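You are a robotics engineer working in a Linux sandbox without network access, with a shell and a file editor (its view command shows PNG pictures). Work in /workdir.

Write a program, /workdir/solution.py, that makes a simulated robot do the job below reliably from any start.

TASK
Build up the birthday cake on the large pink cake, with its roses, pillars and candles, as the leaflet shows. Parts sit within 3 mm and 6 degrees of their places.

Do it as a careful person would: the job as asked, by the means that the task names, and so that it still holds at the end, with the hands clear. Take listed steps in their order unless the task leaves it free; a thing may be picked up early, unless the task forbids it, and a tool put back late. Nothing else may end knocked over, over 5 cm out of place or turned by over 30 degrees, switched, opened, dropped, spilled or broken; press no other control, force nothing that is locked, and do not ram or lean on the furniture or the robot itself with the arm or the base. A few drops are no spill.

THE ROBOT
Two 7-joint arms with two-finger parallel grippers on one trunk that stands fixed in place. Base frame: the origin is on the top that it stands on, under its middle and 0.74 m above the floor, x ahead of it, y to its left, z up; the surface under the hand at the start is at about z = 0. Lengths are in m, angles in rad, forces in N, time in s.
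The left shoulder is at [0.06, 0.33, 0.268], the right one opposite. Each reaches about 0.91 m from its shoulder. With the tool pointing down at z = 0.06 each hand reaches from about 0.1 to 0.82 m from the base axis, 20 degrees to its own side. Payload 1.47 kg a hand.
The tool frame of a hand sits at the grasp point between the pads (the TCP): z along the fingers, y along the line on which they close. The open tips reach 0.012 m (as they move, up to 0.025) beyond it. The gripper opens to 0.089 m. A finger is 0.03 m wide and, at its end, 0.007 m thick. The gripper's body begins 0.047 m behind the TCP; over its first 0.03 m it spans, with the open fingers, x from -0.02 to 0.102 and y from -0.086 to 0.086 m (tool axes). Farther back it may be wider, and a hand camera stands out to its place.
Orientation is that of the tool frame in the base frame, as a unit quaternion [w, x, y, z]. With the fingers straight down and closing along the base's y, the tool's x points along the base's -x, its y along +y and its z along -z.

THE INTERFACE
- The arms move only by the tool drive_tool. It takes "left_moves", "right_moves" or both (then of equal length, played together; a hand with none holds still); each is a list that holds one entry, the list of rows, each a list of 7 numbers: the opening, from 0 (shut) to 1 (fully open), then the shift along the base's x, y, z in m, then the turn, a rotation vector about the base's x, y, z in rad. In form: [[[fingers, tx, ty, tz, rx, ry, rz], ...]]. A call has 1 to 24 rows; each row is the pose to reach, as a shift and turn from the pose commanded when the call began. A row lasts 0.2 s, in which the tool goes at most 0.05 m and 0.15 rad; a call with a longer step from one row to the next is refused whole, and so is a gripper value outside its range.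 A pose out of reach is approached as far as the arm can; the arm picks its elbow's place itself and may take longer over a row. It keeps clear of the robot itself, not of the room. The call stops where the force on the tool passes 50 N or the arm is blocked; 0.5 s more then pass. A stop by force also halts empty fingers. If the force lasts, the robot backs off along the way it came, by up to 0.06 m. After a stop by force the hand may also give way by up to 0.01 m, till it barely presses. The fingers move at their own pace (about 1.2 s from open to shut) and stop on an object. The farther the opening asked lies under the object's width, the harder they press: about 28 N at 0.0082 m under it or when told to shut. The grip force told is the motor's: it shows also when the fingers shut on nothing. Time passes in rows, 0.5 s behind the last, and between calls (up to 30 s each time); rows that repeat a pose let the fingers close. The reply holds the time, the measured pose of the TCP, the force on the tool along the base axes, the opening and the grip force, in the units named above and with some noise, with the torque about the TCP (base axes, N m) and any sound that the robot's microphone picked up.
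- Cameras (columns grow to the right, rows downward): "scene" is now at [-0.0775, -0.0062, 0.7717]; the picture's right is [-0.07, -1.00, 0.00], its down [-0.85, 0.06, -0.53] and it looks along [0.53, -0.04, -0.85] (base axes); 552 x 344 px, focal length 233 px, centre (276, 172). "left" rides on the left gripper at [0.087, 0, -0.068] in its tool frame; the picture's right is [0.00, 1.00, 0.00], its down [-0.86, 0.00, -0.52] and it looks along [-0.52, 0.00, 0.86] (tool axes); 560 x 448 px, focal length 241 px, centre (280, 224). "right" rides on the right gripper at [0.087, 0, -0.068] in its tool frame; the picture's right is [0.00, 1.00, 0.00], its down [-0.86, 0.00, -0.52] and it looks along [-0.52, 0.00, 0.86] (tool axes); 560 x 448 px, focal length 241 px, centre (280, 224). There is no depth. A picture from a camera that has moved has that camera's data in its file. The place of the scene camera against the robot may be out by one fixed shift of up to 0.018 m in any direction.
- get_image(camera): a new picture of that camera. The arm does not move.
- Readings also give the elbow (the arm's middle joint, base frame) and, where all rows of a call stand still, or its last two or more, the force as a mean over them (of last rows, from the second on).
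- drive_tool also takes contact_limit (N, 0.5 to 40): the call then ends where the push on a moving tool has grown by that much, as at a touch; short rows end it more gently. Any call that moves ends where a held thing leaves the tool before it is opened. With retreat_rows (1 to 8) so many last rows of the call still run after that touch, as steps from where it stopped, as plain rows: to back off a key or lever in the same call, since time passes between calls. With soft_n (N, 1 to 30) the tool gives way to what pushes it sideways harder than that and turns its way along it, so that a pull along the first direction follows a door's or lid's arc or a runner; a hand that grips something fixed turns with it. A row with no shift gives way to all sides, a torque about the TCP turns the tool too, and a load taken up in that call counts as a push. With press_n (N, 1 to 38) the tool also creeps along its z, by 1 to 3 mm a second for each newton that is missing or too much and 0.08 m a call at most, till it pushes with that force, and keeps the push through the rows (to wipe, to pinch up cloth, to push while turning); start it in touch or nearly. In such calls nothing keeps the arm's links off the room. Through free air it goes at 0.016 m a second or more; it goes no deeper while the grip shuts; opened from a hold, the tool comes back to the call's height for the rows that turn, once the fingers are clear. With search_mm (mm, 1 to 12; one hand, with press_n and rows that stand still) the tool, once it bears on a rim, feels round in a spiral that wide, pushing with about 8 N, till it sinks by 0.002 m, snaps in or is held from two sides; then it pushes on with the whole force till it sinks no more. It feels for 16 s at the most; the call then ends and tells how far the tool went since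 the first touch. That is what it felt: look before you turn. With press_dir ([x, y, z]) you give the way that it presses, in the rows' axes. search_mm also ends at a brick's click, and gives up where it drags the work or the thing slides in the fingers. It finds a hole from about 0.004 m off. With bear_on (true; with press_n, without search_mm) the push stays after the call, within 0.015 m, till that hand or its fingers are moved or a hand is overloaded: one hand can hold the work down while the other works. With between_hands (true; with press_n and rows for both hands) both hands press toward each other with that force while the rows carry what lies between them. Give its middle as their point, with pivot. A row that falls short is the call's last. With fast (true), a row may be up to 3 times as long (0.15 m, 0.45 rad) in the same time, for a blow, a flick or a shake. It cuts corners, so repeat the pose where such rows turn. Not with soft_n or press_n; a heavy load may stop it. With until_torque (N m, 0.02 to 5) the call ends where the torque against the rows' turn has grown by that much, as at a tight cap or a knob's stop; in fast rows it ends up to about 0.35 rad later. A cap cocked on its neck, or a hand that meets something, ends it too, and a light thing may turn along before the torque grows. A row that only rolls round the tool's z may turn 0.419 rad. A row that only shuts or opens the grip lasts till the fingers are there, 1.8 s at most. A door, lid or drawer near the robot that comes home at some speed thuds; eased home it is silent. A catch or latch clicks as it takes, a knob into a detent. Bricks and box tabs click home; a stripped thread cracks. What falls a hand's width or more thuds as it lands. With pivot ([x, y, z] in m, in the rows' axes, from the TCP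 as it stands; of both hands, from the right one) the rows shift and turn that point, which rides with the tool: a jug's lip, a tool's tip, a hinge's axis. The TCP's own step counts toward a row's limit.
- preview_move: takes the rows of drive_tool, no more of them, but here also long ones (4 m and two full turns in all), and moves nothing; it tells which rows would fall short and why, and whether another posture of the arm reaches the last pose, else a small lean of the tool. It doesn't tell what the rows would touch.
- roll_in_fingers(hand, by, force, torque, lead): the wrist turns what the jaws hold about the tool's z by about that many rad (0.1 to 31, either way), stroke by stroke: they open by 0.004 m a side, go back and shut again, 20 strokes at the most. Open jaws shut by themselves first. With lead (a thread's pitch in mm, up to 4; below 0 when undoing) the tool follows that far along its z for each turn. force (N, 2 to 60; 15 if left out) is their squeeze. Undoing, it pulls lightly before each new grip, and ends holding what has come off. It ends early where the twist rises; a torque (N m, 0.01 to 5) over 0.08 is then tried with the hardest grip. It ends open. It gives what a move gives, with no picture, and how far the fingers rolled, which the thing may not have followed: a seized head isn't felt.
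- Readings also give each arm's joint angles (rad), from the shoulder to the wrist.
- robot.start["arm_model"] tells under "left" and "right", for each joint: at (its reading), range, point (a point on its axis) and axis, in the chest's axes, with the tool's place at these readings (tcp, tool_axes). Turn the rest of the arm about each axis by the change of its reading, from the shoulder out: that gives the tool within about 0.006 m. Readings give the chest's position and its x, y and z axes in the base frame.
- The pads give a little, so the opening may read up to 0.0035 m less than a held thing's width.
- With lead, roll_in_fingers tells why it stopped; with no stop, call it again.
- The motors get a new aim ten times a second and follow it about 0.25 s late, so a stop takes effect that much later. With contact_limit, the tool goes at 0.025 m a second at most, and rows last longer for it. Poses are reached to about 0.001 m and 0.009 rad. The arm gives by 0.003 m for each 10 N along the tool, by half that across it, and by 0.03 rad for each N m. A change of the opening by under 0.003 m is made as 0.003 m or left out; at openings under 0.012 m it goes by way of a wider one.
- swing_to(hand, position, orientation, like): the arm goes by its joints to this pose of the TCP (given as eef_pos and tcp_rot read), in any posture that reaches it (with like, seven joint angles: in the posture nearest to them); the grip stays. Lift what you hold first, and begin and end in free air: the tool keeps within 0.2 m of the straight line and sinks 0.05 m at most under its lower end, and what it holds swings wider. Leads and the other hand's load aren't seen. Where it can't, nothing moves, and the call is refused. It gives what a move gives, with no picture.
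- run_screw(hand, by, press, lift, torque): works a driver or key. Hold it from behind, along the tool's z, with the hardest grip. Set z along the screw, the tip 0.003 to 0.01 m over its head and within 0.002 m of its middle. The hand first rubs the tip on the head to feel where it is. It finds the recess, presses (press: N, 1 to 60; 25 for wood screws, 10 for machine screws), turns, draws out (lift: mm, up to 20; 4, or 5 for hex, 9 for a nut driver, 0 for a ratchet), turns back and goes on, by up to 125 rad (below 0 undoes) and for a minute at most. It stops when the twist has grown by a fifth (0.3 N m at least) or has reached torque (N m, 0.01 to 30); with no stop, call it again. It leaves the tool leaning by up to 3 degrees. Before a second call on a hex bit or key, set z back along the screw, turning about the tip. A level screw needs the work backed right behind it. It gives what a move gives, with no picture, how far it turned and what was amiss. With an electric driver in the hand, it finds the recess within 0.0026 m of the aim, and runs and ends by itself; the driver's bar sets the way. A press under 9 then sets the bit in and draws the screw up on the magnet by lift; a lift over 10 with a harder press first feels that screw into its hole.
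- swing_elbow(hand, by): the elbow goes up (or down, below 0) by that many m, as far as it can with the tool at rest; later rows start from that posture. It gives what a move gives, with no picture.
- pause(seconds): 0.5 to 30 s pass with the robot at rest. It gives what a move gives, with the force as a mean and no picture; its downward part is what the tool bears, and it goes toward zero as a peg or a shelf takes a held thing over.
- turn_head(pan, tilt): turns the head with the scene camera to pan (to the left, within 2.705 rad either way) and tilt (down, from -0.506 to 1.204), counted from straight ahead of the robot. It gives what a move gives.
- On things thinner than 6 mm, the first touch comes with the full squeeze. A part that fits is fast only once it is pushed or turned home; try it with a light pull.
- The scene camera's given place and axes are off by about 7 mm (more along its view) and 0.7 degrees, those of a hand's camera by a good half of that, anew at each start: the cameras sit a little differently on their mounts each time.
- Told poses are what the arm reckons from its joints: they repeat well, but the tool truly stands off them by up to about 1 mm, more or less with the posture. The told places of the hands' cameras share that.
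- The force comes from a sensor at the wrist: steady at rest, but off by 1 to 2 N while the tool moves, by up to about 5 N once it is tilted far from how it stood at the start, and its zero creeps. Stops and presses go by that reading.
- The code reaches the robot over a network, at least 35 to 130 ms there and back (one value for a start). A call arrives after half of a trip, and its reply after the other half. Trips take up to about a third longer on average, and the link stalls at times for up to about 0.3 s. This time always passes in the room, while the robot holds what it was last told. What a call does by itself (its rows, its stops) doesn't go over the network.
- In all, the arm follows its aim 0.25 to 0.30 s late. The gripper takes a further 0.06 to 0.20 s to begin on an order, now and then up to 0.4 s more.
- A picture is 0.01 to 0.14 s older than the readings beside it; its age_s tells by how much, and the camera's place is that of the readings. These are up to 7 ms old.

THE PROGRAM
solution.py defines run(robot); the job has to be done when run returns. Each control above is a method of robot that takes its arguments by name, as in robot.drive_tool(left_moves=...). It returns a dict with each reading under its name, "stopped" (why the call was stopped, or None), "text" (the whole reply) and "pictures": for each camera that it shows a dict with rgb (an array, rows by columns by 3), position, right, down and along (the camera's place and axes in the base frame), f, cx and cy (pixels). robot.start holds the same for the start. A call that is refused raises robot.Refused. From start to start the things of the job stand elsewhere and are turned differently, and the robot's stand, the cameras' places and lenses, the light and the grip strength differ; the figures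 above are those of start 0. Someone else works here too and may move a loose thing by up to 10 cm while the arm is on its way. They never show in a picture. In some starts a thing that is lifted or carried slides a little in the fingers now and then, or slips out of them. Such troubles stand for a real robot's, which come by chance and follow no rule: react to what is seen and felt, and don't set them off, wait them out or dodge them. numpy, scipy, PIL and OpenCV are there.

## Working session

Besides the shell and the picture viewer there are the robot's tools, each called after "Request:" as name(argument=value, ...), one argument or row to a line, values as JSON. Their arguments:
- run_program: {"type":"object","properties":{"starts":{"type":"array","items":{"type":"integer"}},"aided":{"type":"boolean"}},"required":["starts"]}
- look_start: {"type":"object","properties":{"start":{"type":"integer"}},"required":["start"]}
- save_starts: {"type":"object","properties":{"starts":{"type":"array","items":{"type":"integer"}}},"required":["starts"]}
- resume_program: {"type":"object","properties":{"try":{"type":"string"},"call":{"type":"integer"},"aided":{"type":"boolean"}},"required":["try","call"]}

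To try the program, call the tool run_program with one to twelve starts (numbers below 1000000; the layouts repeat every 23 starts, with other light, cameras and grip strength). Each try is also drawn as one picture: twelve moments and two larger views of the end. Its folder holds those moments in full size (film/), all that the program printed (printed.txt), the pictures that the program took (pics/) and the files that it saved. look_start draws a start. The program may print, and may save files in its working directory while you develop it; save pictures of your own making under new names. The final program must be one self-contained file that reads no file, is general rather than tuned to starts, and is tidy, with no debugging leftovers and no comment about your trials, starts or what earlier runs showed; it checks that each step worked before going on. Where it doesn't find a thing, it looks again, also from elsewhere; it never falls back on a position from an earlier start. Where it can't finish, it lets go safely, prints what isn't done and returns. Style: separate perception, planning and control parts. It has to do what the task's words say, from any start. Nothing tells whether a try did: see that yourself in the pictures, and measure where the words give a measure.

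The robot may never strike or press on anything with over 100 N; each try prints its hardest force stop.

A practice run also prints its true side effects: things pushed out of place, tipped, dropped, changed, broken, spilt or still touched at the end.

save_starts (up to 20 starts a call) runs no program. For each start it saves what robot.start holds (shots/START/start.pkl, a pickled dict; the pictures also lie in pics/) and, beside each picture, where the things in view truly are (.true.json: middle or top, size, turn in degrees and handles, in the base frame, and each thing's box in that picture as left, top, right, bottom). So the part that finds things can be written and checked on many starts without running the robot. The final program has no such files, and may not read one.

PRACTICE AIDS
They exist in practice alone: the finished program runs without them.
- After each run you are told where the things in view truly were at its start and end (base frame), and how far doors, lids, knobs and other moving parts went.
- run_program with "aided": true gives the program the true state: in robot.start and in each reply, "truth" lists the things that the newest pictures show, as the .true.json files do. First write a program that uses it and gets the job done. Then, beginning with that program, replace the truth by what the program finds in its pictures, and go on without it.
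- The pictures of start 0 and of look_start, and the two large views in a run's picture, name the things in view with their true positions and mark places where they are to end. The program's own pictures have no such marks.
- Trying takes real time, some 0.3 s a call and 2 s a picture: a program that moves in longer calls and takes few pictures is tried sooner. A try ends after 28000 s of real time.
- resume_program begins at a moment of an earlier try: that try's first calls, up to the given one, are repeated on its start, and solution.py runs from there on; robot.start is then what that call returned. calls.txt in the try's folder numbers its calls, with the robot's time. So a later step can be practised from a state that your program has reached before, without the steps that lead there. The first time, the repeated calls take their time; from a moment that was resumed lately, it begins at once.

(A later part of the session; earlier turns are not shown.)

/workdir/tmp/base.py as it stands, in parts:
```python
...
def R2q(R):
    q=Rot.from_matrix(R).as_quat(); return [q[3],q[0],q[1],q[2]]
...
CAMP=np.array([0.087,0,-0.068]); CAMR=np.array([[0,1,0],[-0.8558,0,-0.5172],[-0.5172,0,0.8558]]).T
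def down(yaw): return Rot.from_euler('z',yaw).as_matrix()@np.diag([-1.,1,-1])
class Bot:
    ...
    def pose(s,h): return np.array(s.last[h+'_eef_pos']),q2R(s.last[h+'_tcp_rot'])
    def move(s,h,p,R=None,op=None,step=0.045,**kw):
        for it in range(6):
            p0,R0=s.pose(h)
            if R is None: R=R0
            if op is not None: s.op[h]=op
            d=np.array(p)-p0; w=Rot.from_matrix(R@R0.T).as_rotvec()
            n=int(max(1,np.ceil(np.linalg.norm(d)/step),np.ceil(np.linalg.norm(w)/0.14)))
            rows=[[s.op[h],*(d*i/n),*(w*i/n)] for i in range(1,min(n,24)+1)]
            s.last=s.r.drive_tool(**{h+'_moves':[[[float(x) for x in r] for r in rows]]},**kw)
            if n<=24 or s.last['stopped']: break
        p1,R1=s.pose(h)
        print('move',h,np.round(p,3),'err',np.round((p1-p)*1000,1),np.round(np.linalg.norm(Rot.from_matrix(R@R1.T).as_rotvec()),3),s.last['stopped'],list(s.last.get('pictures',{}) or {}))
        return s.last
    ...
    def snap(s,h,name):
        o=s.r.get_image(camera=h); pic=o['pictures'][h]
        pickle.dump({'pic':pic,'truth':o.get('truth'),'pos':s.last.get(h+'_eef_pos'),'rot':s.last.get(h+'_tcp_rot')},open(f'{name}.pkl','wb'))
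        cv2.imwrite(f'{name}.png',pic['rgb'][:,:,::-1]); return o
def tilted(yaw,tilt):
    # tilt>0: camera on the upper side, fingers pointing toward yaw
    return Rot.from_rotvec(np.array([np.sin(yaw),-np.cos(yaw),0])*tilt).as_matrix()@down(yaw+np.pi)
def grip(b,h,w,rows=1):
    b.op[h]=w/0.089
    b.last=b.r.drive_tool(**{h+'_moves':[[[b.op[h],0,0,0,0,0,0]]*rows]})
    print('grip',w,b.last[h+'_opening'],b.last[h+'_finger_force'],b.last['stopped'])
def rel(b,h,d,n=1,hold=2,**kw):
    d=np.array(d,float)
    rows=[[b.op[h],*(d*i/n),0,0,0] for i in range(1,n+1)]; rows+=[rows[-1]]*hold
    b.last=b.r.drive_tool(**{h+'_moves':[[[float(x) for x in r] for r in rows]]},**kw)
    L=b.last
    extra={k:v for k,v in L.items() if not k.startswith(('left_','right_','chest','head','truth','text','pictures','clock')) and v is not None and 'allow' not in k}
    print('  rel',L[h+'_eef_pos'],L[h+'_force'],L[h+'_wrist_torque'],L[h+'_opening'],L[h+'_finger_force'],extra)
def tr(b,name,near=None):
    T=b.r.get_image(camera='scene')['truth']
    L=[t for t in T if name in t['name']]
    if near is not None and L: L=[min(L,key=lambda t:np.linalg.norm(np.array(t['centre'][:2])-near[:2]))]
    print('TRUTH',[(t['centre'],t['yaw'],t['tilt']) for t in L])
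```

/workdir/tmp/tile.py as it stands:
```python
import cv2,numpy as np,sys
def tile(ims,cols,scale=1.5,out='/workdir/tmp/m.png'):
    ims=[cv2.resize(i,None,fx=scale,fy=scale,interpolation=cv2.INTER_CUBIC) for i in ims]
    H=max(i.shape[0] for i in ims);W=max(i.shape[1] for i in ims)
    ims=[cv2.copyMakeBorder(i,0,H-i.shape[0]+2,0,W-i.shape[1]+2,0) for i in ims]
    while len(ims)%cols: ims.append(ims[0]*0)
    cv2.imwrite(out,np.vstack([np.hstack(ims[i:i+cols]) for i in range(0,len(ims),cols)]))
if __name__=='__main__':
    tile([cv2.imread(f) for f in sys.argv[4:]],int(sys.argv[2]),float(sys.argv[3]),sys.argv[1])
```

```bash
cd /workdir; cut -c1-260 runs/006_start0/printed.txt | head -90
```

```text
move left [0.45 0.3  0.3 ] err [-0.3  0.6 -0.6] 0.003 None []
move left [0.45 0.16 0.26] err [ 1.1 -0.5  0.8] 0.007 None []
move right [ 0.42  -0.187  0.2  ] err [ 0.3 -0.5 -0.4] 0.006 None []
move right [ 0.42  -0.187  0.06 ] err [-0.2 -0.6  0.6] 0.002 None []
grip 0.0 0.0216 27.3 None
  rel [0.4196, -0.187, 0.2102] [0.1, -0.1, -0.1] [0.03, 0.02, 0.0] 0.0216 27.9 {}
move right [ 0.45 -0.1   0.33] err [ -5.7 -14.4 -19.9] 0.271 stopped in row 11 (right hand): the arm was blocked; the commanded pose is now the measured one []
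move right [0.451 0.141 0.355] err [  -9.1 -165.3  -13.2] 0.175 stopped in row 4 (right hand): the arm was blocked (upper arm on something outside); the commanded pose is now the measured one []
move right [ 0.45 -0.1   0.33] err [-13.1  66.5  27.3] 0.161 stopped in row 2 (right hand): the arm was blocked (upper arm on something outside); the commanded pose is now the measured one []
move right [ 0.435 -0.089  0.185] err [ 1.7 30.6 96.4] 0.767 stopped in row 7 (right hand): the arm was blocked (upper arm on something outside); the commanded pose is now the measured one []
move right [ 0.435 -0.089  0.139] err [ -0.2  25.7 117.5] 0.61 stopped in row 3 (right hand): the arm was blocked (upper arm on something outside); the commanded pose is now the measured one []
  rel [0.4348, -0.0632, 0.2546] [-0.1, 0.0, 0.1] [0.0, -0.01, 0.0] 0.0216 28.0 {'hardest press of base, trunk or arm so far': '62 N', 'stops so far': 5}
  rel [0.435, -0.0628, 0.2524] [-0.5, 0.0, 0.3] [0.0, -0.07, 0.0] 0.0216 27.8 {'hardest press of base, trunk or arm so far': '62 N', 'stops so far': 5}
  rel [0.435, -0.063, 0.2515] [-0.1, 0.0, 0.0] [0.0, -0.02, 0.01] 0.0216 27.9 {'hardest press of base, trunk or arm so far': '62 N', 'stops so far': 5}
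  rel [0.4347, -0.0628, 0.2494] [-0.2, 0.0, -0.1] [0.0, -0.03, 0.0] 0.0216 27.6 {'hardest press of base, trunk or arm so far': '62 N', 'stops so far': 5}
  rel [0.4348, -0.0626, 0.2473] [0.0, -0.1, 0.1] [0.01, 0.0, 0.01] 0.0216 28.1 {'the right upper arm leant on something, up to 5 N': '', 'hardest press of base, trunk or arm so far': '62 N', 'stops so far': 5}
  rel [0.4355, -0.0625, 0.246] [0.0, -0.1, 0.1] [0.02, 0.0, 0.0] 0.0216 27.9 {'the right upper arm leant on something, up to 9 N': '', 'hardest press of base, trunk or arm so far': '62 N', 'stops so far': 5}
  rel [0.4347, -0.0633, 0.2441] [-0.2, 0.2, 0.3] [-0.03, -0.02, 0.0] 0.0216 27.8 {'the right upper arm leant on something, up to 15 N': '', 'hardest press of base, trunk or arm so far': '62 N', 'stops so far': 5}
  rel [0.4346, -0.0631, 0.2427] [-0.1, 0.2, 0.1] [-0.03, -0.02, 0.0] 0.0216 27.5 {'the right upper arm leant on something, up to 18 N': '', 'hardest press of base, trunk or arm so far': '62 N', 'stops so far': 5}
  rel [0.4353, -0.0624, 0.2407] [-0.2, 0.1, 0.2] [-0.01, -0.04, 0.0] 0.0216 28.0 {'the right upper arm leant on something, up to 20 N': '', 'hardest press of base, trunk or arm so far': '62 N', 'stops so far': 5}
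  rel [0.4351, -0.0624, 0.2393] [0.2, 0.2, 0.3] [-0.02, 0.02, 0.0] 0.0216 28.0 {'the right upper arm leant on something, up to 23 N': '', 'hardest press of base, trunk or arm so far': '62 N', 'stops so far': 5}
  rel [0.435, -0.0623, 0.2373] [0.1, 0.1, 0.1] [-0.01, 0.01, 0.0] 0.0216 27.9 {'the right upper arm leant on something, up to 27 N': '', 'hardest press of base, trunk or arm so far': '62 N', 'stops so far': 5}
  rel [0.4347, -0.0622, 0.2361] [-0.1, -0.2, 0.1] [0.02, -0.02, 0.0] 0.0216 27.6 {'the right upper arm leant on something, up to 30 N': '', 'hardest press of base, trunk or arm so far': '62 N', 'stops so far': 5}
  rel [0.4348, -0.0616, 0.2339] [-0.1, 0.1, 0.0] [-0.02, -0.01, 0.01] 0.0216 27.8 {'the right upper arm leant on something, up to 33 N': '', 'hardest press of base, trunk or arm so far': '62 N', 'stops so far': 5}
  rel [0.4348, -0.0615, 0.2329] [0.0, 0.2, 0.2] [-0.02, 0.0, 0.01] 0.0216 27.4 {'the right upper arm leant on something, up to 37 N': '', 'hardest press of base, trunk or arm so far': '62 N', 'stops so far': 5}
  rel [0.4345, -0.0614, 0.2316] [-0.2, 0.0, 0.1] [0.0, -0.02, 0.0] 0.0216 27.4 {'stopped': 'stopped in row 3 (right hand): the arm was blocked (upper arm on something outside); the commanded pose is now the measured one', 'the right upper arm leant on somethin
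  rel [0.4346, -0.0615, 0.2297] [-0.3, 0.1, 0.4] [-0.02, -0.04, 0.0] 0.0216 28.0 {'hardest press of base, trunk or arm so far': '62 N', 'stops so far': 6}
clock: 44.2
left_eef_pos: [0.4504, 0.1588, 0.2602]
left_tcp_rot: [0.543, 0.453, -0.453, 0.543]
left_force: [0.0, 0.2, 0.3]
left_mean force: [-0.06, 0.05, 0.18]
left_wrist_torque: [0.07, 0.01, 0.01]
left_opening: 0.0888
left_finger_force: 0.0
left_joint angles: [0.707, 0.442, -1.0, 2.365, 1.63, 2.169, -2.621]
left_elbow: [0.2036, 0.2659, 0.5209]
right_eef_pos: [0.4346, -0.0615, 0.2297]
right_tcp_rot: [0.02, -0.302, 0.953, -0.013]
right_force: [-0.3, 0.1, 0.4]
right_mean force: [-0.2, 0.07, 0.38]
right_wrist_torque: [-0.02, -0.04, 0.0]
right_opening: 0.0216
right_finger_force: 28.0
right_joint angles: [2.587, -1.433, -1.103, 1.979, -1.29, 1.944, -2.255]
right_elbow: [0.3291, -0.4411, 0.332]
right joints allow a turn about the tool's z of: [5.934, -0.698]
chest position: [0.0, 0.0001, 0.2681]
chest axes: [[1.0, 0.0, 0.0], [0.0, 1.0, 0.0], [0.0, 0.0, 1.0]]
head pan, tilt: [-0.075, 1.012]
hardest press of base, trunk or arm so far: 62 N
stops so far: 6
grip 0.04 0.0396 0.1 None
  rel [0.4344, -0.061, 0.3298] [-0.1, -0.2, 0.1] [0.03, -0.02, 0.0] 0.0396 0.1 {'hardest press of base, trunk or arm so far': '62 N', 'stops so far': 6}
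TRUTH [([0.468, -0.097, 0.106], 146.0, 180)]
move right [ 0.679 -0.394  0.2  ] err [-113.5  156.6   66.1] 0.291 stopped in row 7 (right hand): the arm was blocked (upper arm on something outside); the commanded pose is now the measured one []
move right [ 0.679 -0.394  0.085] err [-73.7 103.5 125.5] 0.196 stopped in row 4 (right hand): the arm was blocked (upper arm on something outside); the commanded pose is now the measured one []
grip 0.0 0.0 21.0 None
  rel [0.6049, -0.2901, 0.3611] [-0.1, -0.1, 0.1] [0.02, -0.02, 0.0] 0.0 20.6 {'hardest press of base, trunk or arm so far': '62 N', 'stops so far': 8}
move right [ 0.45 -0.1   0.33] err [ 54.  -66.9  12.5] 0.489 stopped in row 8 (right hand): the arm was blocked (upper arm on something outside); the commanded pose is now the measured one []
move right [0.451 0.141 0.355] err [  30.  -190.     9.6] 0.302 stopped in row 5 (right hand): the arm was blocked (upper arm on something outside); the commanded pose is now the measured one []
move right [ 0.45 -0.1   0.33] err [28.9 50.  38.4] 0.291 stopped in row 2 (right hand): the arm was blocked (upper arm on something outside); the commanded pose is now the measured one []
move right [ 0.455 -0.056  0.22 ] err [ 19.4   7.3 139.3] 1.161 stopped in row 3 (right hand): the arm was blocked (upper arm on something outside); the commanded pose is now the measured one []
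move right [ 0.455 -0.056  0.174] err [ 13.5   5.7 139.8] 0.856 stopped in row 4 (right hand): the arm was blocked (upper arm on something outside); the commanded pose is now the measured one []
  rel [0.4689, -0.0502, 0.3118] [-0.4, -0.2, 0.4] [0.04, -0.06, 0.01] 0.0 20.6 {'hardest press of base, trunk or arm so far': '62 N', 'stops so far': 13}
  rel [0.4687, -0.0503, 0.3096] [-0.2, -0.1, 0.5] [0.02, -0.03, 0.01] 0.0 20.7 {'hardest press of base, trunk or arm so far': '62 N', 'stops so far': 13}
  rel [0.4687, -0.0501, 0.3076] [0.1, -0.2, 0.4] [0.03, 0.01, 0.01] 0.0 20.8 {'hardest press of base, trunk or arm so far': '62 N', 'stops so far': 13}
  rel [0.4688, -0.0502, 0.3054] [-0.1, 0.0, 0.5] [0.0, -0.02, 0.0] 0.0 21.2 {'hardest press of base, trunk or arm so far': '62 N', 'stops so far': 13}
  rel [0.4687, -0.0501, 0.3034] [-0.3, -0.2, 0.5] [0.03, -0.05, 0.01] 0.0 21.1 {'hardest press of base, trunk or arm so far': '62 N', 'stops so far': 13}
  rel [0.4688, -0.0502, 0.3014] [-0.1, -0.3, 0.4] [0.04, -0.02, 0.01] 0.0 20.9 {'hardest press of base, trunk or arm so far': '62 N', 'stops so far': 13}
  rel [0.4689, -0.0501, 0.2993] [-0.1, -0.2, 0.5] [0.03, -0.01, 0.01] 0.0 20.6 {'hardest press of base, trunk or arm so far': '62 N', 'stops so far': 13}
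  rel [0.4688, -0.0501, 0.2982] [0.0, 0.0, 0.5] [0.0, -0.01, 0.01] 0.0 21.2 {'hardest press of base, trunk or arm so far': '62 N', 'stops so far': 13}
  rel [0.4687, -0.0499, 0.2959] [-0.3, 0.0, 0.5] [0.0, -0.05, 0.01] 0.0 21.2 {'hardest press of base, trunk or arm so far': '62 N', 'stops so far': 13}
  rel [0.469, -0.0502, 0.2937] [-0.1, 0.3, 0.4] [-0.04, -0.02, 0.01] 0.0 21.1 {'hardest press of base, trunk or arm so far': '62 N', 'stops so far': 13}
  rel [0.469, -0.0503, 0.2917] [-0.2, -0.1, 0.5] [0.01, -0.03, 0.0] 0.0 21.2 {'hardest press of base, trunk or arm so far': '62 N', 'stops so far': 13}
  rel [0.4689, -0.05, 0.2895] [-0.1, -0.3, 0.5] [0.04, -0.01, 0.0] 0.0 21.2 {'hardest press of base, trunk or arm so far': '62 N', 'stops so far': 13}
  rel [0.4688, -0.0501, 0.2874] [0.0, -0.2, 0.6] [0.04, 0.01, 0.01] 0.0 20.7 {'hardest press of base, trunk or arm so far': '62 N', 'stops so far': 13}
  rel [0.4689, -0.05, 0.2855] [0.1, -0.1, 0.5] [0.02, 0.02, 0.01] 0.0 20.9 {'hardest press of base, trunk or arm so far': '62 N', 'stops so far': 13}
  rel [0.4687, -0.0499, 0.2836] [0.0, 0.0, 0.5] [0.0, -0.01, 0.01] 0.0 20.9 {'the right upper arm leant on something, up to 5 N': '', 'hardest press of base, trunk or arm so far': '62 N', 'stops so far': 13}
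  rel [0.4687, -0.0496, 0.2815] [0.0, -0.2, 0.4] [0.02, -0.01, 0.01] 0.0 21.4 {'the right upper arm leant on something, up to 7 N': '', 'hardest press of base, trunk or arm so far': '62 N', 'stops so far': 13}
clock: 86.0
left_eef_pos: [0.4501, 0.1589, 0.2603]
left_tcp_rot: [0.543, 0.453, -0.453, 0.543]
left_force: [-0.3, 0.2, 0.3]
left_mean force: [-0.24, 0.18, 0.26]
left_wrist_torque: [0.07, 0.02, 0.04]
left_opening: 0.0888
left_finger_force: 0.1
left_joint angles: [0.705, 0.44, -0.998, 2.367, 1.63, 2.168, -2.621]
left_elbow: [0.2029, 0.2661, 0.5209]
```

View /workdir/runs/006_start0/film.png

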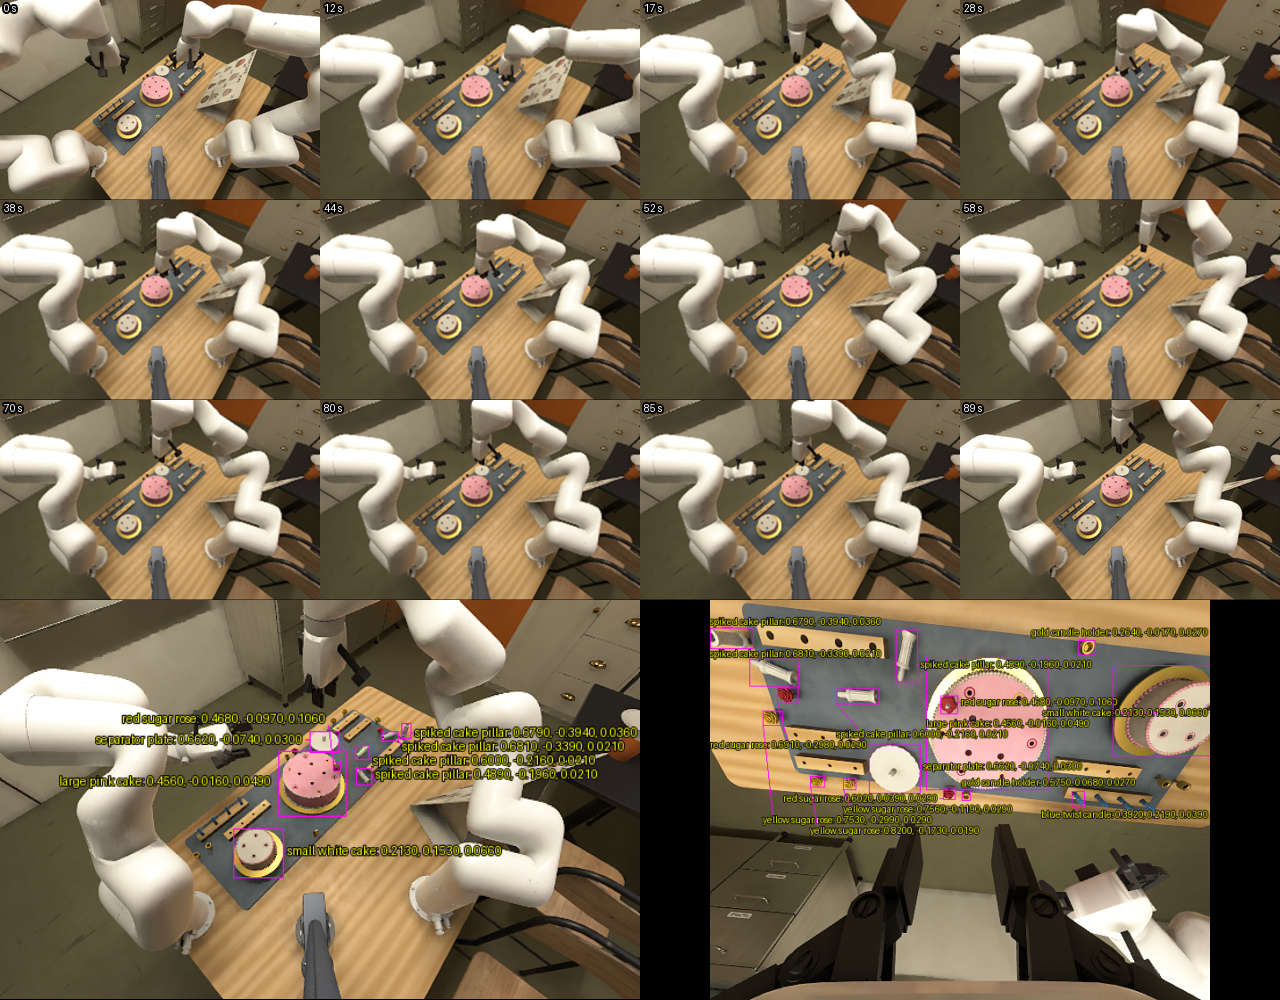

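```bash
cd /workdir; cat > tmp/kin.py <<'E'
import numpy as np
from scipy.spatial.transform import Rotation as Rot
class Chain:
    def __init__(s,model,start):
        C=np.array(start['chest axes']).T; c=np.array(start['chest position'])
        s.q0=np.array(model['at']); s.lo,s.hi=np.array(model['range']).T
        s.P=np.array(model['point'])@C.T+c; A=np.array(model['axis'])@C.T; s.A=A/np.linalg.norm(A,axis=1)[:,None]
        s.tcp=C@model['tcp']+c; s.R0=Rot.from_matrix(C@np.array(model['tool_axes']).T).as_matrix()
        s.K=np.array([np.cross(np.eye(3),a) for a in s.A]); s.K2=s.K@s.K
    def fk(s,q):
        q=np.atleast_2d(q)-s.q0; n=len(q); R=np.tile(np.eye(3),(n,1,1)); t=np.zeros((n,3)); P=np.empty((n,7,3));A=np.empty((n,7,3))
        for j in range(7):
            P[:,j]=R@s.P[j]+t; A[:,j]=R@s.A[j]
            R=R@(np.eye(3)+np.sin(q[:,j,None,None])*s.K[j]+(1-np.cos(q[:,j,None,None]))*s.K2[j]); t=P[:,j]-R@s.P[j]
        return R@s.tcp+t,R@s.R0,P,A
    def ik(s,p,R,q,it=40,pull=None):
        q=np.array(np.atleast_2d(q),float)
        for i in range(it):
            p1,R1,P,A=s.fk(q)
            e=np.hstack([p-p1,0.3*Rot.from_matrix(R@R1.transpose(0,2,1)).as_rotvec()])
            J=np.concatenate([np.cross(A,p1[:,None]-P),0.3*A],2).transpose(0,2,1)
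            Jp=J.transpose(0,2,1)@np.linalg.inv(J@J.transpose(0,2,1)+1e-4*np.eye(6))
            dq=(Jp@e[...,None])[...,0]
            if pull is not None and i<it-8:
                g=np.zeros_like(q); g[:,2]=(pull-q[:,2])*0.7
                dq+=g-(Jp@(J@g[...,None]))[...,0]
            dq*=np.minimum(1,0.4/np.maximum(np.abs(dq).max(1),1e-9))[:,None]
            q=np.clip(q+dq,s.lo+0.05,s.hi-0.05)
        return q,np.linalg.norm(e,axis=1)
E
python3 - <<'E'
import sys;sys.path.insert(0,'tmp')
from kin import *
from base import *
np.set_printoptions(precision=4,suppress=True,linewidth=150)
s=pickle.load(open('shots/0/start.pkl','rb'))
for h,q,p in [('right',[2.683, -1.288, -1.105, 1.737, -1.244, 1.979, -2.595],[0.4687, -0.0496, 0.2815]),('left',[0.705, 0.44, -0.998, 2.367, 1.63, 2.168, -2.621],[0.4501, 0.1589, 0.2603])]:
    c=Chain(s['arm_model'][h],s)
    print(c.fk(q)[0]-p)
    t,R,P,A=c.fk(np.zeros(7)); print(t,R,P,A,sep='\n')
    q,e=c.ik(np.array([0.45,0,0.2]),down(np.pi),c.q0*[1,1,1,1,1,1,0],pull=0.); print(q,e)
E
```

```text
[[-0.0002  0.0004 -0.0001]]
[[-0.0407 -0.3299  1.1505]]
[[[-1.      0.0005  0.    ]
  [-0.0005 -1.     -0.0001]
  [ 0.     -0.0001  1.    ]]]
[[[ 0.0601 -0.3299  0.2681]
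  [ 0.0601 -0.3299  0.2681]
  [ 0.0601 -0.3299  0.5611]
  [ 0.1127 -0.3299  0.5611]
  [ 0.0352 -0.3299  0.9036]
  [ 0.0352 -0.3299  0.9036]
  [-0.0408 -0.3299  1.0007]]]
[[[ 0.      0.      1.    ]
  [-0.0004  1.      0.    ]
  [ 0.0001 -0.      1.    ]
  [-0.0004  1.      0.    ]
  [ 0.0001 -0.      1.    ]
  [-0.0004  1.      0.0001]
  [ 0.     -0.0001  1.    ]]]
[[ 0.7017  0.1606 -0.      1.9277  0.      1.0533  0.7019]] [0.]
[[-0.      0.0005  0.0003]]
[[-0.041   0.3302  1.1503]]
[[[-1.      0.0003  0.0001]
  [-0.0003 -1.      0.0001]
  [ 0.0001  0.0001  1.    ]]]
[[[ 0.0599  0.3301  0.2681]
  [ 0.0599  0.3301  0.2681]
  [ 0.0599  0.3301  0.5612]
  [ 0.1124  0.3302  0.5611]
  [ 0.035   0.3302  0.9036]
  [ 0.035   0.3302  0.9036]
  [-0.041   0.3301  1.0005]]]
[[[ 0.      0.     -1.    ]
  [-0.0004  1.      0.    ]
  [ 0.      0.     -1.    ]
  [-0.0004  1.     -0.0001]
  [-0.     -0.0001 -1.    ]
  [-0.0004  1.     -0.0001]
  [-0.0001 -0.0001 -1.    ]]]
[[ 0.7027  0.1623 -0.      1.9258 -0.0001  1.0534  0.7023]] [0.]
```

```bash
cd /workdir; cat >> tmp/base.py <<'E'
def swing(b,h,p,R,pull=0.,seed=None):
    c=Chain(b.r.start['arm_model'][h],b.r.start)
    sg=1 if h=='right' else -1
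    az=np.arctan2(p[1]+0.33*sg,p[0]-0.06)*sg
    seeds=[[az,0,0,1.8,j5,j6,j7] for j5,j6 in [(0,1.2),(1.2,1.2),(-1.2,1.2),(0,-0.3)] for j7 in (-2.2,0,2.2)]
    q,e=c.ik(np.array(p),R,seeds,pull=pull,it=60)
    cost=e*1000+np.abs(q[:,2]-pull)+0.3*np.abs(q[:,4])+0.1*np.abs(q[:,6]-b.last[h+'_joint angles'][6])+2*np.maximum(np.abs(q[:,6])-2.6,0)
    q=q[np.argmin(cost)]
    t0=b.last['clock']
    try:
        b.last=b.r.swing_to(hand=h,position=[float(x) for x in p],orientation=[float(x) for x in R2q(R)],like=[float(x) for x in q])
    except b.r.Refused as ex:
        print('REFUSED',h,np.round(p,3),np.round(q,2),ex); return
    p1,R1=b.pose(h)
    print('swing',h,np.round(q,2),'got',b.last[h+'_joint angles'],'err',np.round((p1-p)*1000,1),np.round(np.linalg.norm(Rot.from_matrix(R@R1.T).as_rotvec()),3),b.last['stopped'],round(b.last['clock']-t0,1))
E
sed -i "s/b.last\['stopped'\],list(s.last.get('pictures',{}) or {}))/XX/; s/s.last\['stopped'\],list(s.last.get('pictures',{}) or {}))/s.last['stopped'],s.last[h+'_joint angles'])/" tmp/base.py
cat tmp/kin.py tmp/base.py > solution.py; cat >> solution.py <<'E'
def run(robot):
    b=Bot(robot)
    swing(b,'left',[0.45,0.3,0.3],down(np.pi))
    print(b.last['text'])
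    swing(b,'left',[0.45,0.16,0.26],tilted(-np.pi/2,1.75))
    cam=b.pose('left')[0]+b.pose('left')[1]@CAMP
    C=np.array([0.456,-0.016,0.085]);Y=np.radians(134)
    RR=down(-np.pi*0.9)
    for name,p,top,hole,L in [('rose',[0.42,-0.187],0.047,(0.076,120),0.037),('pillar',[0.679,-0.394],0.072,(0.04,135),0.072)]:
        swing(b,'right',[*p,0.3],down(-np.pi/2))
        b.move('right',[*p,0.2],down(-np.pi/2),op=0.5)
        b.move('right',[*p,top+0.011],down(-np.pi/2))
        b.snap('right',name+'_pre')
        grip(b,'right',0.0)
        rel(b,'right',[0,0,0.22],6)
        b.snap('right',name+'_held')
        swing(b,'right',[0.45,-0.1,0.35],down(np.pi/2))
        b.move('right',cam+[0,-0.11,0.02],down(np.pi/2))
        b.snap('left',name+'_side')
        b.move('right',[0.45,-0.1,0.33],down(np.pi/2))
        H=C+hole[0]*np.array([np.cos(Y+np.radians(hole[1])),np.sin(Y+np.radians(hole[1])),0])
        swing(b,'right',H+[0,0,L+0.011+0.1],RR)
        b.move('right',H+[0,0,L+0.011+0.004],RR)
        b.snap('right',name+'_over')
        for i in range(16):
            rel(b,'right',[0,0,-0.002])
            if b.last['right_force'][2]>12: break
        print(b.last['text'])
        b.snap('right',name+'_in')
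        grip(b,'right',0.04)
        rel(b,'right',[0,0,0.15],4)
        tr(b,name,H)
E
```

```text
(no output)
```

Request:
run_program(
  starts=[0],
  aided=true,
)

```text
start 0: the program ran to its end; ended at 101 s after 70 calls; force stops 0; side effects: none; picture: runs/007_start0/film.png
truly, at the start (base frame, m): large pink cake middle [0.456, -0.016, 0.049], turned 134.0 degrees; spiked cake pillar middle [0.681, -0.339, 0.021], turned 29.0 degrees; spiked cake pillar middle [0.679, -0.394, 0.036], turned 171.0 degrees; spiked cake pillar middle [0.6, -0.216, 0.021], turned -135.0 degrees; spiked cake pillar middle [0.489, -0.196, 0.021], turned -62.0 degrees; red sugar rose middle [0.602, 0.039, 0.029], turned -90.0 degrees; yellow sugar rose middle [0.756, -0.119, 0.029], turned -81.0 degrees; red sugar rose middle [0.691, -0.298, 0.029], turned -112.0 degrees; yellow sugar rose middle [0.753, -0.299, 0.029], turned -87.0 degrees; red sugar rose middle [0.42, -0.187, 0.029], turned -119.0 degrees; yellow sugar rose middle [0.82, -0.173, 0.019], turned 124.0 degrees; separator plate middle [0.662, -0.074, 0.03], turned 43.0 degrees; small white cake middle [0.213, 0.153, 0.066], turned 134.0 degrees; gold candle holder middle [0.575, 0.068, 0.027], turned 122.0 degrees; blue twist candle middle [0.392, 0.219, 0.039], turned 134.0 degrees; gold candle holder middle [0.264, -0.017, 0.027], turned -87.0 degrees
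truly, at the end (base frame, m): large pink cake middle [0.456, -0.017, 0.049], turned 133.0 degrees; spiked cake pillar middle [0.681, -0.339, 0.021], turned 29.0 degrees; spiked cake pillar middle [0.454, -0.057, 0.101], turned 84.0 degrees; spiked cake pillar middle [0.6, -0.216, 0.021], turned -135.0 degrees; spiked cake pillar middle [0.489, -0.196, 0.021], turned -62.0 degrees; red sugar rose middle [0.602, 0.039, 0.029], turned -90.0 degrees; yellow sugar rose middle [0.756, -0.119, 0.029], turned -81.0 degrees; red sugar rose middle [0.691, -0.298, 0.029], turned -112.0 degrees; yellow sugar rose middle [0.753, -0.299, 0.029], turned -87.0 degrees; red sugar rose middle [0.434, -0.089, 0.086], turned 165.0 degrees; yellow sugar rose middle [0.82, -0.173, 0.019], turned 124.0 degrees; separator plate middle [0.662, -0.074, 0.03], turned 43.0 degrees; small white cake middle [0.213, 0.153, 0.066], turned 134.0 degrees; gold candle holder middle [0.575, 0.068, 0.027], turned 122.0 degrees; blue twist candle middle [0.392, 0.219, 0.039], turned 134.0 degrees; gold candle holder middle [0.264, -0.017, 0.027], turned -87.0 degrees
2 None 2.9
move right [ 0.455 -0.056  0.172] err [ 0.1 -0.1  0.2] 0.002 None [0.538, 0.096, 0.07, 2.094, -0.009, 0.949, 0.298]
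  rel [0.455, -0.0562, 0.1701] [-0.2, -0.1, 0.4] [0.01, -0.03, 0.01] 0.0224 27.7 {}
  rel [0.4549, -0.056, 0.1681] [-0.2, 0.1, 0.4] [-0.01, -0.03, 0.0] 0.0224 27.5 {}
  rel [0.4551, -0.056, 0.1661] [0.6, -0.5, 0.6] [0.0, -0.02, 0.0] 0.0224 27.7 {}
  rel [0.4551, -0.0563, 0.1639] [0.1, -0.4, 0.3] [-0.01, -0.04, 0.01] 0.0224 27.6 {}
  rel [0.4552, -0.0561, 0.1617] [0.1, -0.2, 0.1] [-0.01, -0.02, 0.0] 0.0224 28.2 {}
  rel [0.4554, -0.0562, 0.1594] [-0.1, -0.1, 0.0] [0.0, -0.04, 0.0] 0.0224 28.1 {}
  rel [0.4553, -0.0561, 0.1585] [0.0, -0.2, 0.4] [0.01, -0.02, 0.0] 0.0224 27.9 {}
  rel [0.4553, -0.056, 0.1564] [0.0, -0.1, 0.0] [0.01, -0.02, 0.01] 0.0224 27.7 {}
  rel [0.4555, -0.0559, 0.1541] [-0.1, -0.1, 0.4] [0.0, -0.04, 0.0] 0.0224 28.3 {}
  rel [0.4554, -0.0563, 0.1522] [0.0, -0.2, 0.3] [0.01, -0.01, 0.0] 0.0224 28.0 {}
  rel [0.4552, -0.0563, 0.1501] [0.1, -0.1, 0.1] [0.0, -0.01, 0.0] 0.0224 27.5 {}
  rel [0.4555, -0.0562, 0.1489] [-0.1, -0.5, 3.3] [-0.04, 0.03, 0.02] 0.0224 27.7 {}
  rel [0.4554, -0.0561, 0.1484] [0.2, -1.1, 5.6] [-0.05, 0.0, 0.02] 0.0224 27.6 {}
  rel [0.4549, -0.0561, 0.1448] [0.0, -0.9, 4.1] [-0.05, 0.07, 0.03] 0.0224 27.6 {}
  rel [0.4551, -0.0559, 0.1435] [0.3, -0.4, 4.4] [0.0, -0.04, 0.02] 0.0224 27.4 {}
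  rel [0.4552, -0.0559, 0.142] [-0.4, -0.6, 7.1] [0.0, 0.01, 0.05] 0.0216 28.1 {}
clock: 97.0
left_eef_pos: [0.4499, 0.16, 0.26]
left_tcp_rot: [0.543, 0.453, -0.453, 0.543]
left_force: [-0.2, 0.0, 0.0]
left_mean force: [-0.31, 0.02, 0.16]
left_wrist_torque: [0.02, 0.01, 0.03]
left_opening: 0.0888
left_finger_force: 0.1
left_joint angles: [-0.25, 0.253, 0.014, 2.367, 1.454, 1.841, -2.615]
left_elbow: [0.181, 0.3601, 0.5389]
right_eef_pos: [0.4552, -0.0559, 0.142]
right_tcp_rot: [0.0, 0.988, 0.157, 0.001]
right_force: [-0.4, -0.6, 7.1]
right_mean force: [-0.63, -0.99, 7.01]
right_wrist_torque: [0.0, 0.01, 0.05]
right_opening: 0.0216
right_finger_force: 28.1
right_joint angles: [0.536, 0.141, 0.072, 2.133, -0.014, 0.867, 0.3]
right_elbow: [0.1381, -0.2791, 0.5512]
right joints allow a turn about the tool's z of: [2.793, -3.316]
chest position: [0.0, 0.0001, 0.2681]
chest axes: [[1.0, 0.0, 0.0001], [0.0, 1.0, 0.0], [-0.0001, 0.0, 1.0]]
head pan, tilt: [-0.075, 1.012]
grip 0.04 0.04 0.0 None
  rel [0.4549, -0.0556, 0.2902] [0.2, -0.2, 0.4] [0.03, 0.03, 0.01] 0.04 0.0 {}
TRUTH [([0.454, -0.057, 0.101], 84.0, 0)]
```

```bash
cd /workdir; cut -c1-260 runs/007_start0/printed.txt | grep -v "^left_\|^chest\|^head"
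```

```text
swing left [ 0.08 -0.3  -0.    2.14 -0.    1.3   0.08] got [0.101, -0.297, -0.021, 2.138, -0.005, 1.304, 0.08] err [-0.7 -0.1 -0.2] 0.003 None 3.6
clock: 3.6
right_eef_pos: [0.4326, -0.1646, 0.2901]
right_tcp_rot: [0.0, 0.0, 1.0, 0.0]
right_force: [-0.1, 0.1, -0.1]
right_wrist_torque: [-0.01, -0.02, 0.0]
right_opening: 0.0888
right_finger_force: 0.0
right_joint angles: [1.393, -0.38, -0.836, 2.103, -0.29, 1.311, -2.471]
right_elbow: [0.085, -0.412, 0.5529]
swing left [-0.23  0.25 -0.    2.37  1.46  1.84 -2.61] got [-0.25, 0.253, 0.014, 2.367, 1.454, 1.843, -2.616] err [0.1 0.3 0. ] 0.003 None 3.9
swing right [ 0.38 -0.31  0.    2.15  0.    1.3  -1.19] got [0.377, -0.309, 0.002, 2.15, -0.002, 1.304, -1.187] err [-0.3 -0.4 -0.6] 0.006 None 2.3
move right [ 0.42  -0.187  0.2  ] err [0.2 0.6 0.6] 0.004 None [0.379, -0.243, -0.002, 2.377, 0.002, 1.005, -1.197]
move right [ 0.42  -0.187  0.058] err [ 0.3 -0.7  0.2] 0.004 None [0.374, 0.052, 0.003, 2.545, -0.003, 0.546, -1.196]
grip 0.0 0.0216 27.8 None
  rel [0.4197, -0.187, 0.2783] [-0.1, 0.2, -0.3] [-0.03, -0.02, -0.01] 0.0216 28.3 {}
swing right [ 0.53 -0.09  0.    1.79  0.    1.44  2.1 ] got [0.372, -0.084, 0.154, 1.784, 0.014, 1.445, 2.093] err [0.  0.6 0. ] 0.005 None 4.7
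move right [0.45  0.133 0.353] err [ 0.  -0.6  0.6] 0.008 None [0.695, 0.539, 0.305, 0.962, -0.157, 1.653, 2.517]
move right [ 0.45 -0.1   0.33] err [ 0.1 -0.8 -0.7] 0.003 None [0.36, -0.093, 0.162, 1.852, 0.016, 1.382, 2.087]
swing right [ 0.57 -0.08 -0.    2.12  0.    1.11  0.26] got [0.435, -0.08, 0.133, 2.115, 0.01, 1.107, 0.246] err [-0.2 -0.4 -0.1] 0.004 None 3.0
move right [ 0.435 -0.089  0.137] err [ 0.1  0.4 -0.1] 0.005 None [0.431, 0.044, 0.141, 2.271, -0.009, 0.826, 0.269]
  rel [0.4353, -0.0889, 0.135] [-0.1, 0.0, 0.3] [0.0, -0.02, 0.0] 0.0216 27.9 {}
  rel [0.4352, -0.0888, 0.1327] [-0.1, 0.0, 0.3] [0.01, -0.01, 0.0] 0.0216 28.2 {}
  rel [0.4354, -0.0888, 0.1309] [-0.2, -0.1, 0.2] [0.02, -0.03, 0.0] 0.0216 27.8 {}
  rel [0.4355, -0.0887, 0.1287] [-0.1, 0.0, 0.3] [0.0, -0.02, 0.01] 0.0216 27.6 {}
  rel [0.4356, -0.0887, 0.1266] [-0.1, 0.2, 0.1] [-0.02, -0.02, 0.0] 0.0216 27.8 {}
  rel [0.4357, -0.0887, 0.1247] [0.0, 0.1, 0.1] [-0.01, 0.0, 0.0] 0.0216 27.8 {}
  rel [0.4354, -0.0887, 0.1236] [0.3, 0.0, 0.1] [0.0, 0.04, 0.0] 0.0216 28.0 {}
  rel [0.4355, -0.0889, 0.1215] [0.0, 0.1, 0.2] [-0.01, 0.0, 0.0] 0.0216 28.0 {}
  rel [0.4354, -0.0887, 0.1195] [0.1, 0.1, 0.2] [-0.02, 0.01, 0.01] 0.0216 28.0 {}
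  rel [0.4355, -0.0888, 0.117] [-0.1, -0.1, 0.0] [0.01, -0.02, 0.0] 0.0216 27.7 {}
  rel [0.4354, -0.0887, 0.1152] [-0.1, -0.1, 0.5] [0.04, -0.02, 0.0] 0.0216 27.6 {}
  rel [0.4355, -0.0885, 0.1151] [-2.1, -1.1, 6.3] [0.03, 0.05, 0.02] 0.0216 28.1 {}
  rel [0.4354, -0.0887, 0.1127] [-3.0, -1.5, 8.0] [-0.02, 0.06, 0.01] 0.0216 28.7 {}
  rel [0.435, -0.0887, 0.1116] [-3.5, -2.0, 11.0] [-0.02, 0.09, 0.0] 0.0216 28.1 {}
  rel [0.4353, -0.0885, 0.11] [-1.3, -0.6, 6.6] [-0.03, 0.05, 0.01] 0.0216 28.1 {}
  rel [0.4353, -0.0884, 0.1075] [0.1, 0.4, 4.2] [-0.07, -0.01, -0.03] 0.0212 28.0 {}
clock: 50.0
right_eef_pos: [0.4353, -0.0884, 0.1075]
right_tcp_rot: [0.0, 0.988, 0.153, 0.0]
right_force: [0.1, 0.4, 4.2]
right_mean force: [-1.89, -0.92, 9.74]
right_wrist_torque: [-0.07, -0.01, -0.03]
right_opening: 0.0212
right_finger_force: 28.0
right_joint angles: [0.431, 0.101, 0.141, 2.3, -0.021, 0.742, 0.279]
right_elbow: [0.1309, -0.2889, 0.5539]
right joints allow a turn about the tool's z of: [2.793, -3.316]
grip 0.04 0.04 0.2 None
  rel [0.4351, -0.089, 0.2551] [-0.3, 0.1, -0.1] [-0.01, -0.05, 0.01] 0.04 0.1 {}
TRUTH [([0.434, -0.089, 0.086], 165.0, 0)]
swing right [-0.1   0.56 -0.    1.07  0.    1.51 -1.67] got [-0.14, 0.56, 0.056, 1.068, -0.028, 1.513, -1.658] err [ 0.  -0.6 -0.7] 0.004 None 3.2
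move right [ 0.679 -0.394  0.2  ] err [ 0.   0.1 -0.1] 0.006 None [-0.108, 0.552, 0.007, 1.367, -0.002, 1.225, -1.677]
move right [ 0.679 -0.394  0.083] err [0.2 0.6 1.5] 0.009 None [-0.108, 0.663, 0.01, 1.527, -0.016, 0.948, -1.656]
grip 0.0 0.0224 28.1 None
  rel [0.6785, -0.3936, 0.3037] [-0.1, -0.1, 0.2] [0.02, -0.03, 0.0] 0.0224 28.3 {}
swing right [ 0.53 -0.09  0.    1.79  0.    1.44  2.1 ] got [0.428, -0.087, 0.101, 1.789, 0.009, 1.44, 2.094] err [-0.3  0.4  0. ] 0.004 None 5.1
move right [0.45  0.133 0.353] err [ 0.5 -0.5  0.2] 0.006 None [0.777, 0.543, 0.162, 0.941, -0.084, 1.665, 2.485]
move right [ 0.45 -0.1   0.33] err [-0.1  0.   0. ] 0.006 None [0.497, -0.091, 0.033, 1.85, 0.003, 1.382, 2.096]
swing right [0.61 0.01 0.   1.91 0.   1.22 0.29] got [0.543, 0.012, 0.063, 1.911, -0.002, 1.215, 0.291] err [ 0.2 -0.2 -0.1] 0.002 None 2.9
move right [ 0.455 -0.056  0.172] err [ 0.1 -0.1  0.2] 0.002 None [0.538, 0.096, 0.07, 2.094, -0.009, 0.949, 0.298]
  rel [0.455, -0.0562, 0.1701] [-0.2, -0.1, 0.4] [0.01, -0.03, 0.01] 0.0224 27.7 {}
  rel [0.4549, -0.056, 0.1681] [-0.2, 0.1, 0.4] [-0.01, -0.03, 0.0] 0.0224 27.5 {}
  rel [0.4551, -0.056, 0.1661] [0.6, -0.5, 0.6] [0.0, -0.02, 0.0] 0.0224 27.7 {}
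  rel [0.4551, -0.0563, 0.1639] [0.1, -0.4, 0.3] [-0.01, -0.04, 0.01] 0.0224 27.6 {}
  rel [0.4552, -0.0561, 0.1617] [0.1, -0.2, 0.1] [-0.01, -0.02, 0.0] 0.0224 28.2 {}
  rel [0.4554, -0.0562, 0.1594] [-0.1, -0.1, 0.0] [0.0, -0.04, 0.0] 0.0224 28.1 {}
  rel [0.4553, -0.0561, 0.1585] [0.0, -0.2, 0.4] [0.01, -0.02, 0.0] 0.0224 27.9 {}
  rel [0.4553, -0.056, 0.1564] [0.0, -0.1, 0.0] [0.01, -0.02, 0.01] 0.0224 27.7 {}
  rel [0.4555, -0.0559, 0.1541] [-0.1, -0.1, 0.4] [0.0, -0.04, 0.0] 0.0224 28.3 {}
  rel [0.4554, -0.0563, 0.1522] [0.0, -0.2, 0.3] [0.01, -0.01, 0.0] 0.0224 28.0 {}
  rel [0.4552, -0.0563, 0.1501] [0.1, -0.1, 0.1] [0.0, -0.01, 0.0] 0.0224 27.5 {}
  rel [0.4555, -0.0562, 0.1489] [-0.1, -0.5, 3.3] [-0.04, 0.03, 0.02] 0.0224 27.7 {}
  rel [0.4554, -0.0561, 0.1484] [0.2, -1.1, 5.6] [-0.05, 0.0, 0.02] 0.0224 27.6 {}
  rel [0.4549, -0.0561, 0.1448] [0.0, -0.9, 4.1] [-0.05, 0.07, 0.03] 0.0224 27.6 {}
  rel [0.4551, -0.0559, 0.1435] [0.3, -0.4, 4.4] [0.0, -0.04, 0.02] 0.0224 27.4 {}
  rel [0.4552, -0.0559, 0.142] [-0.4, -0.6, 7.1] [0.0, 0.01, 0.05] 0.0216 28.1 {}
clock: 97.0
right_eef_pos: [0.4552, -0.0559, 0.142]
right_tcp_rot: [0.0, 0.988, 0.157, 0.001]
right_force: [-0.4, -0.6, 7.1]
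right_mean force: [-0.63, -0.99, 7.01]
right_wrist_torque: [0.0, 0.01, 0.05]
right_opening: 0.0216
right_finger_force: 28.1
right_joint angles: [0.536, 0.141, 0.072, 2.133, -0.014, 0.867, 0.3]
right_elbow: [0.1381, -0.2791, 0.5512]
right joints allow a turn about the tool's z of: [2.793, -3.316]
grip 0.04 0.04 0.0 None
  rel [0.4549, -0.0556, 0.2902] [0.2, -0.2, 0.4] [0.03, 0.03, 0.01] 0.04 0.0 {}
TRUTH [([0.454, -0.057, 0.101], 84.0, 0)]
```

```bash
cd /workdir/runs/007_start0; python3 ../../tmp/tile.py /workdir/tmp/m.png 4 0.9 rose_pre.png rose_held.png rose_over.png rose_in.png pillar_pre.png pillar_held.png pillar_over.png pillar_in.png;  python3 ../../tmp/tile.py /workdir/tmp/m2.png 2 1.7 rose_side.png pillar_side.png; ls -la --time-style=full-iso *.png solution.py | awk '{print $7,$9}' | sort
```

```text
00:00:00.000000000 film.png
05:52:55.716881991 solution.py
05:53:11.211678396 rose_pre.png
05:53:17.567678700 rose_held.png
05:53:34.007679486 rose_side.png
05:53:45.727680046 rose_over.png
05:54:37.299682512 rose_in.png
05:54:56.355683423 pillar_pre.png
05:55:02.699683726 pillar_held.png
05:55:14.535684292 pillar_side.png
05:55:26.955684885 pillar_over.png
05:56:17.187687287 pillar_in.png
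```

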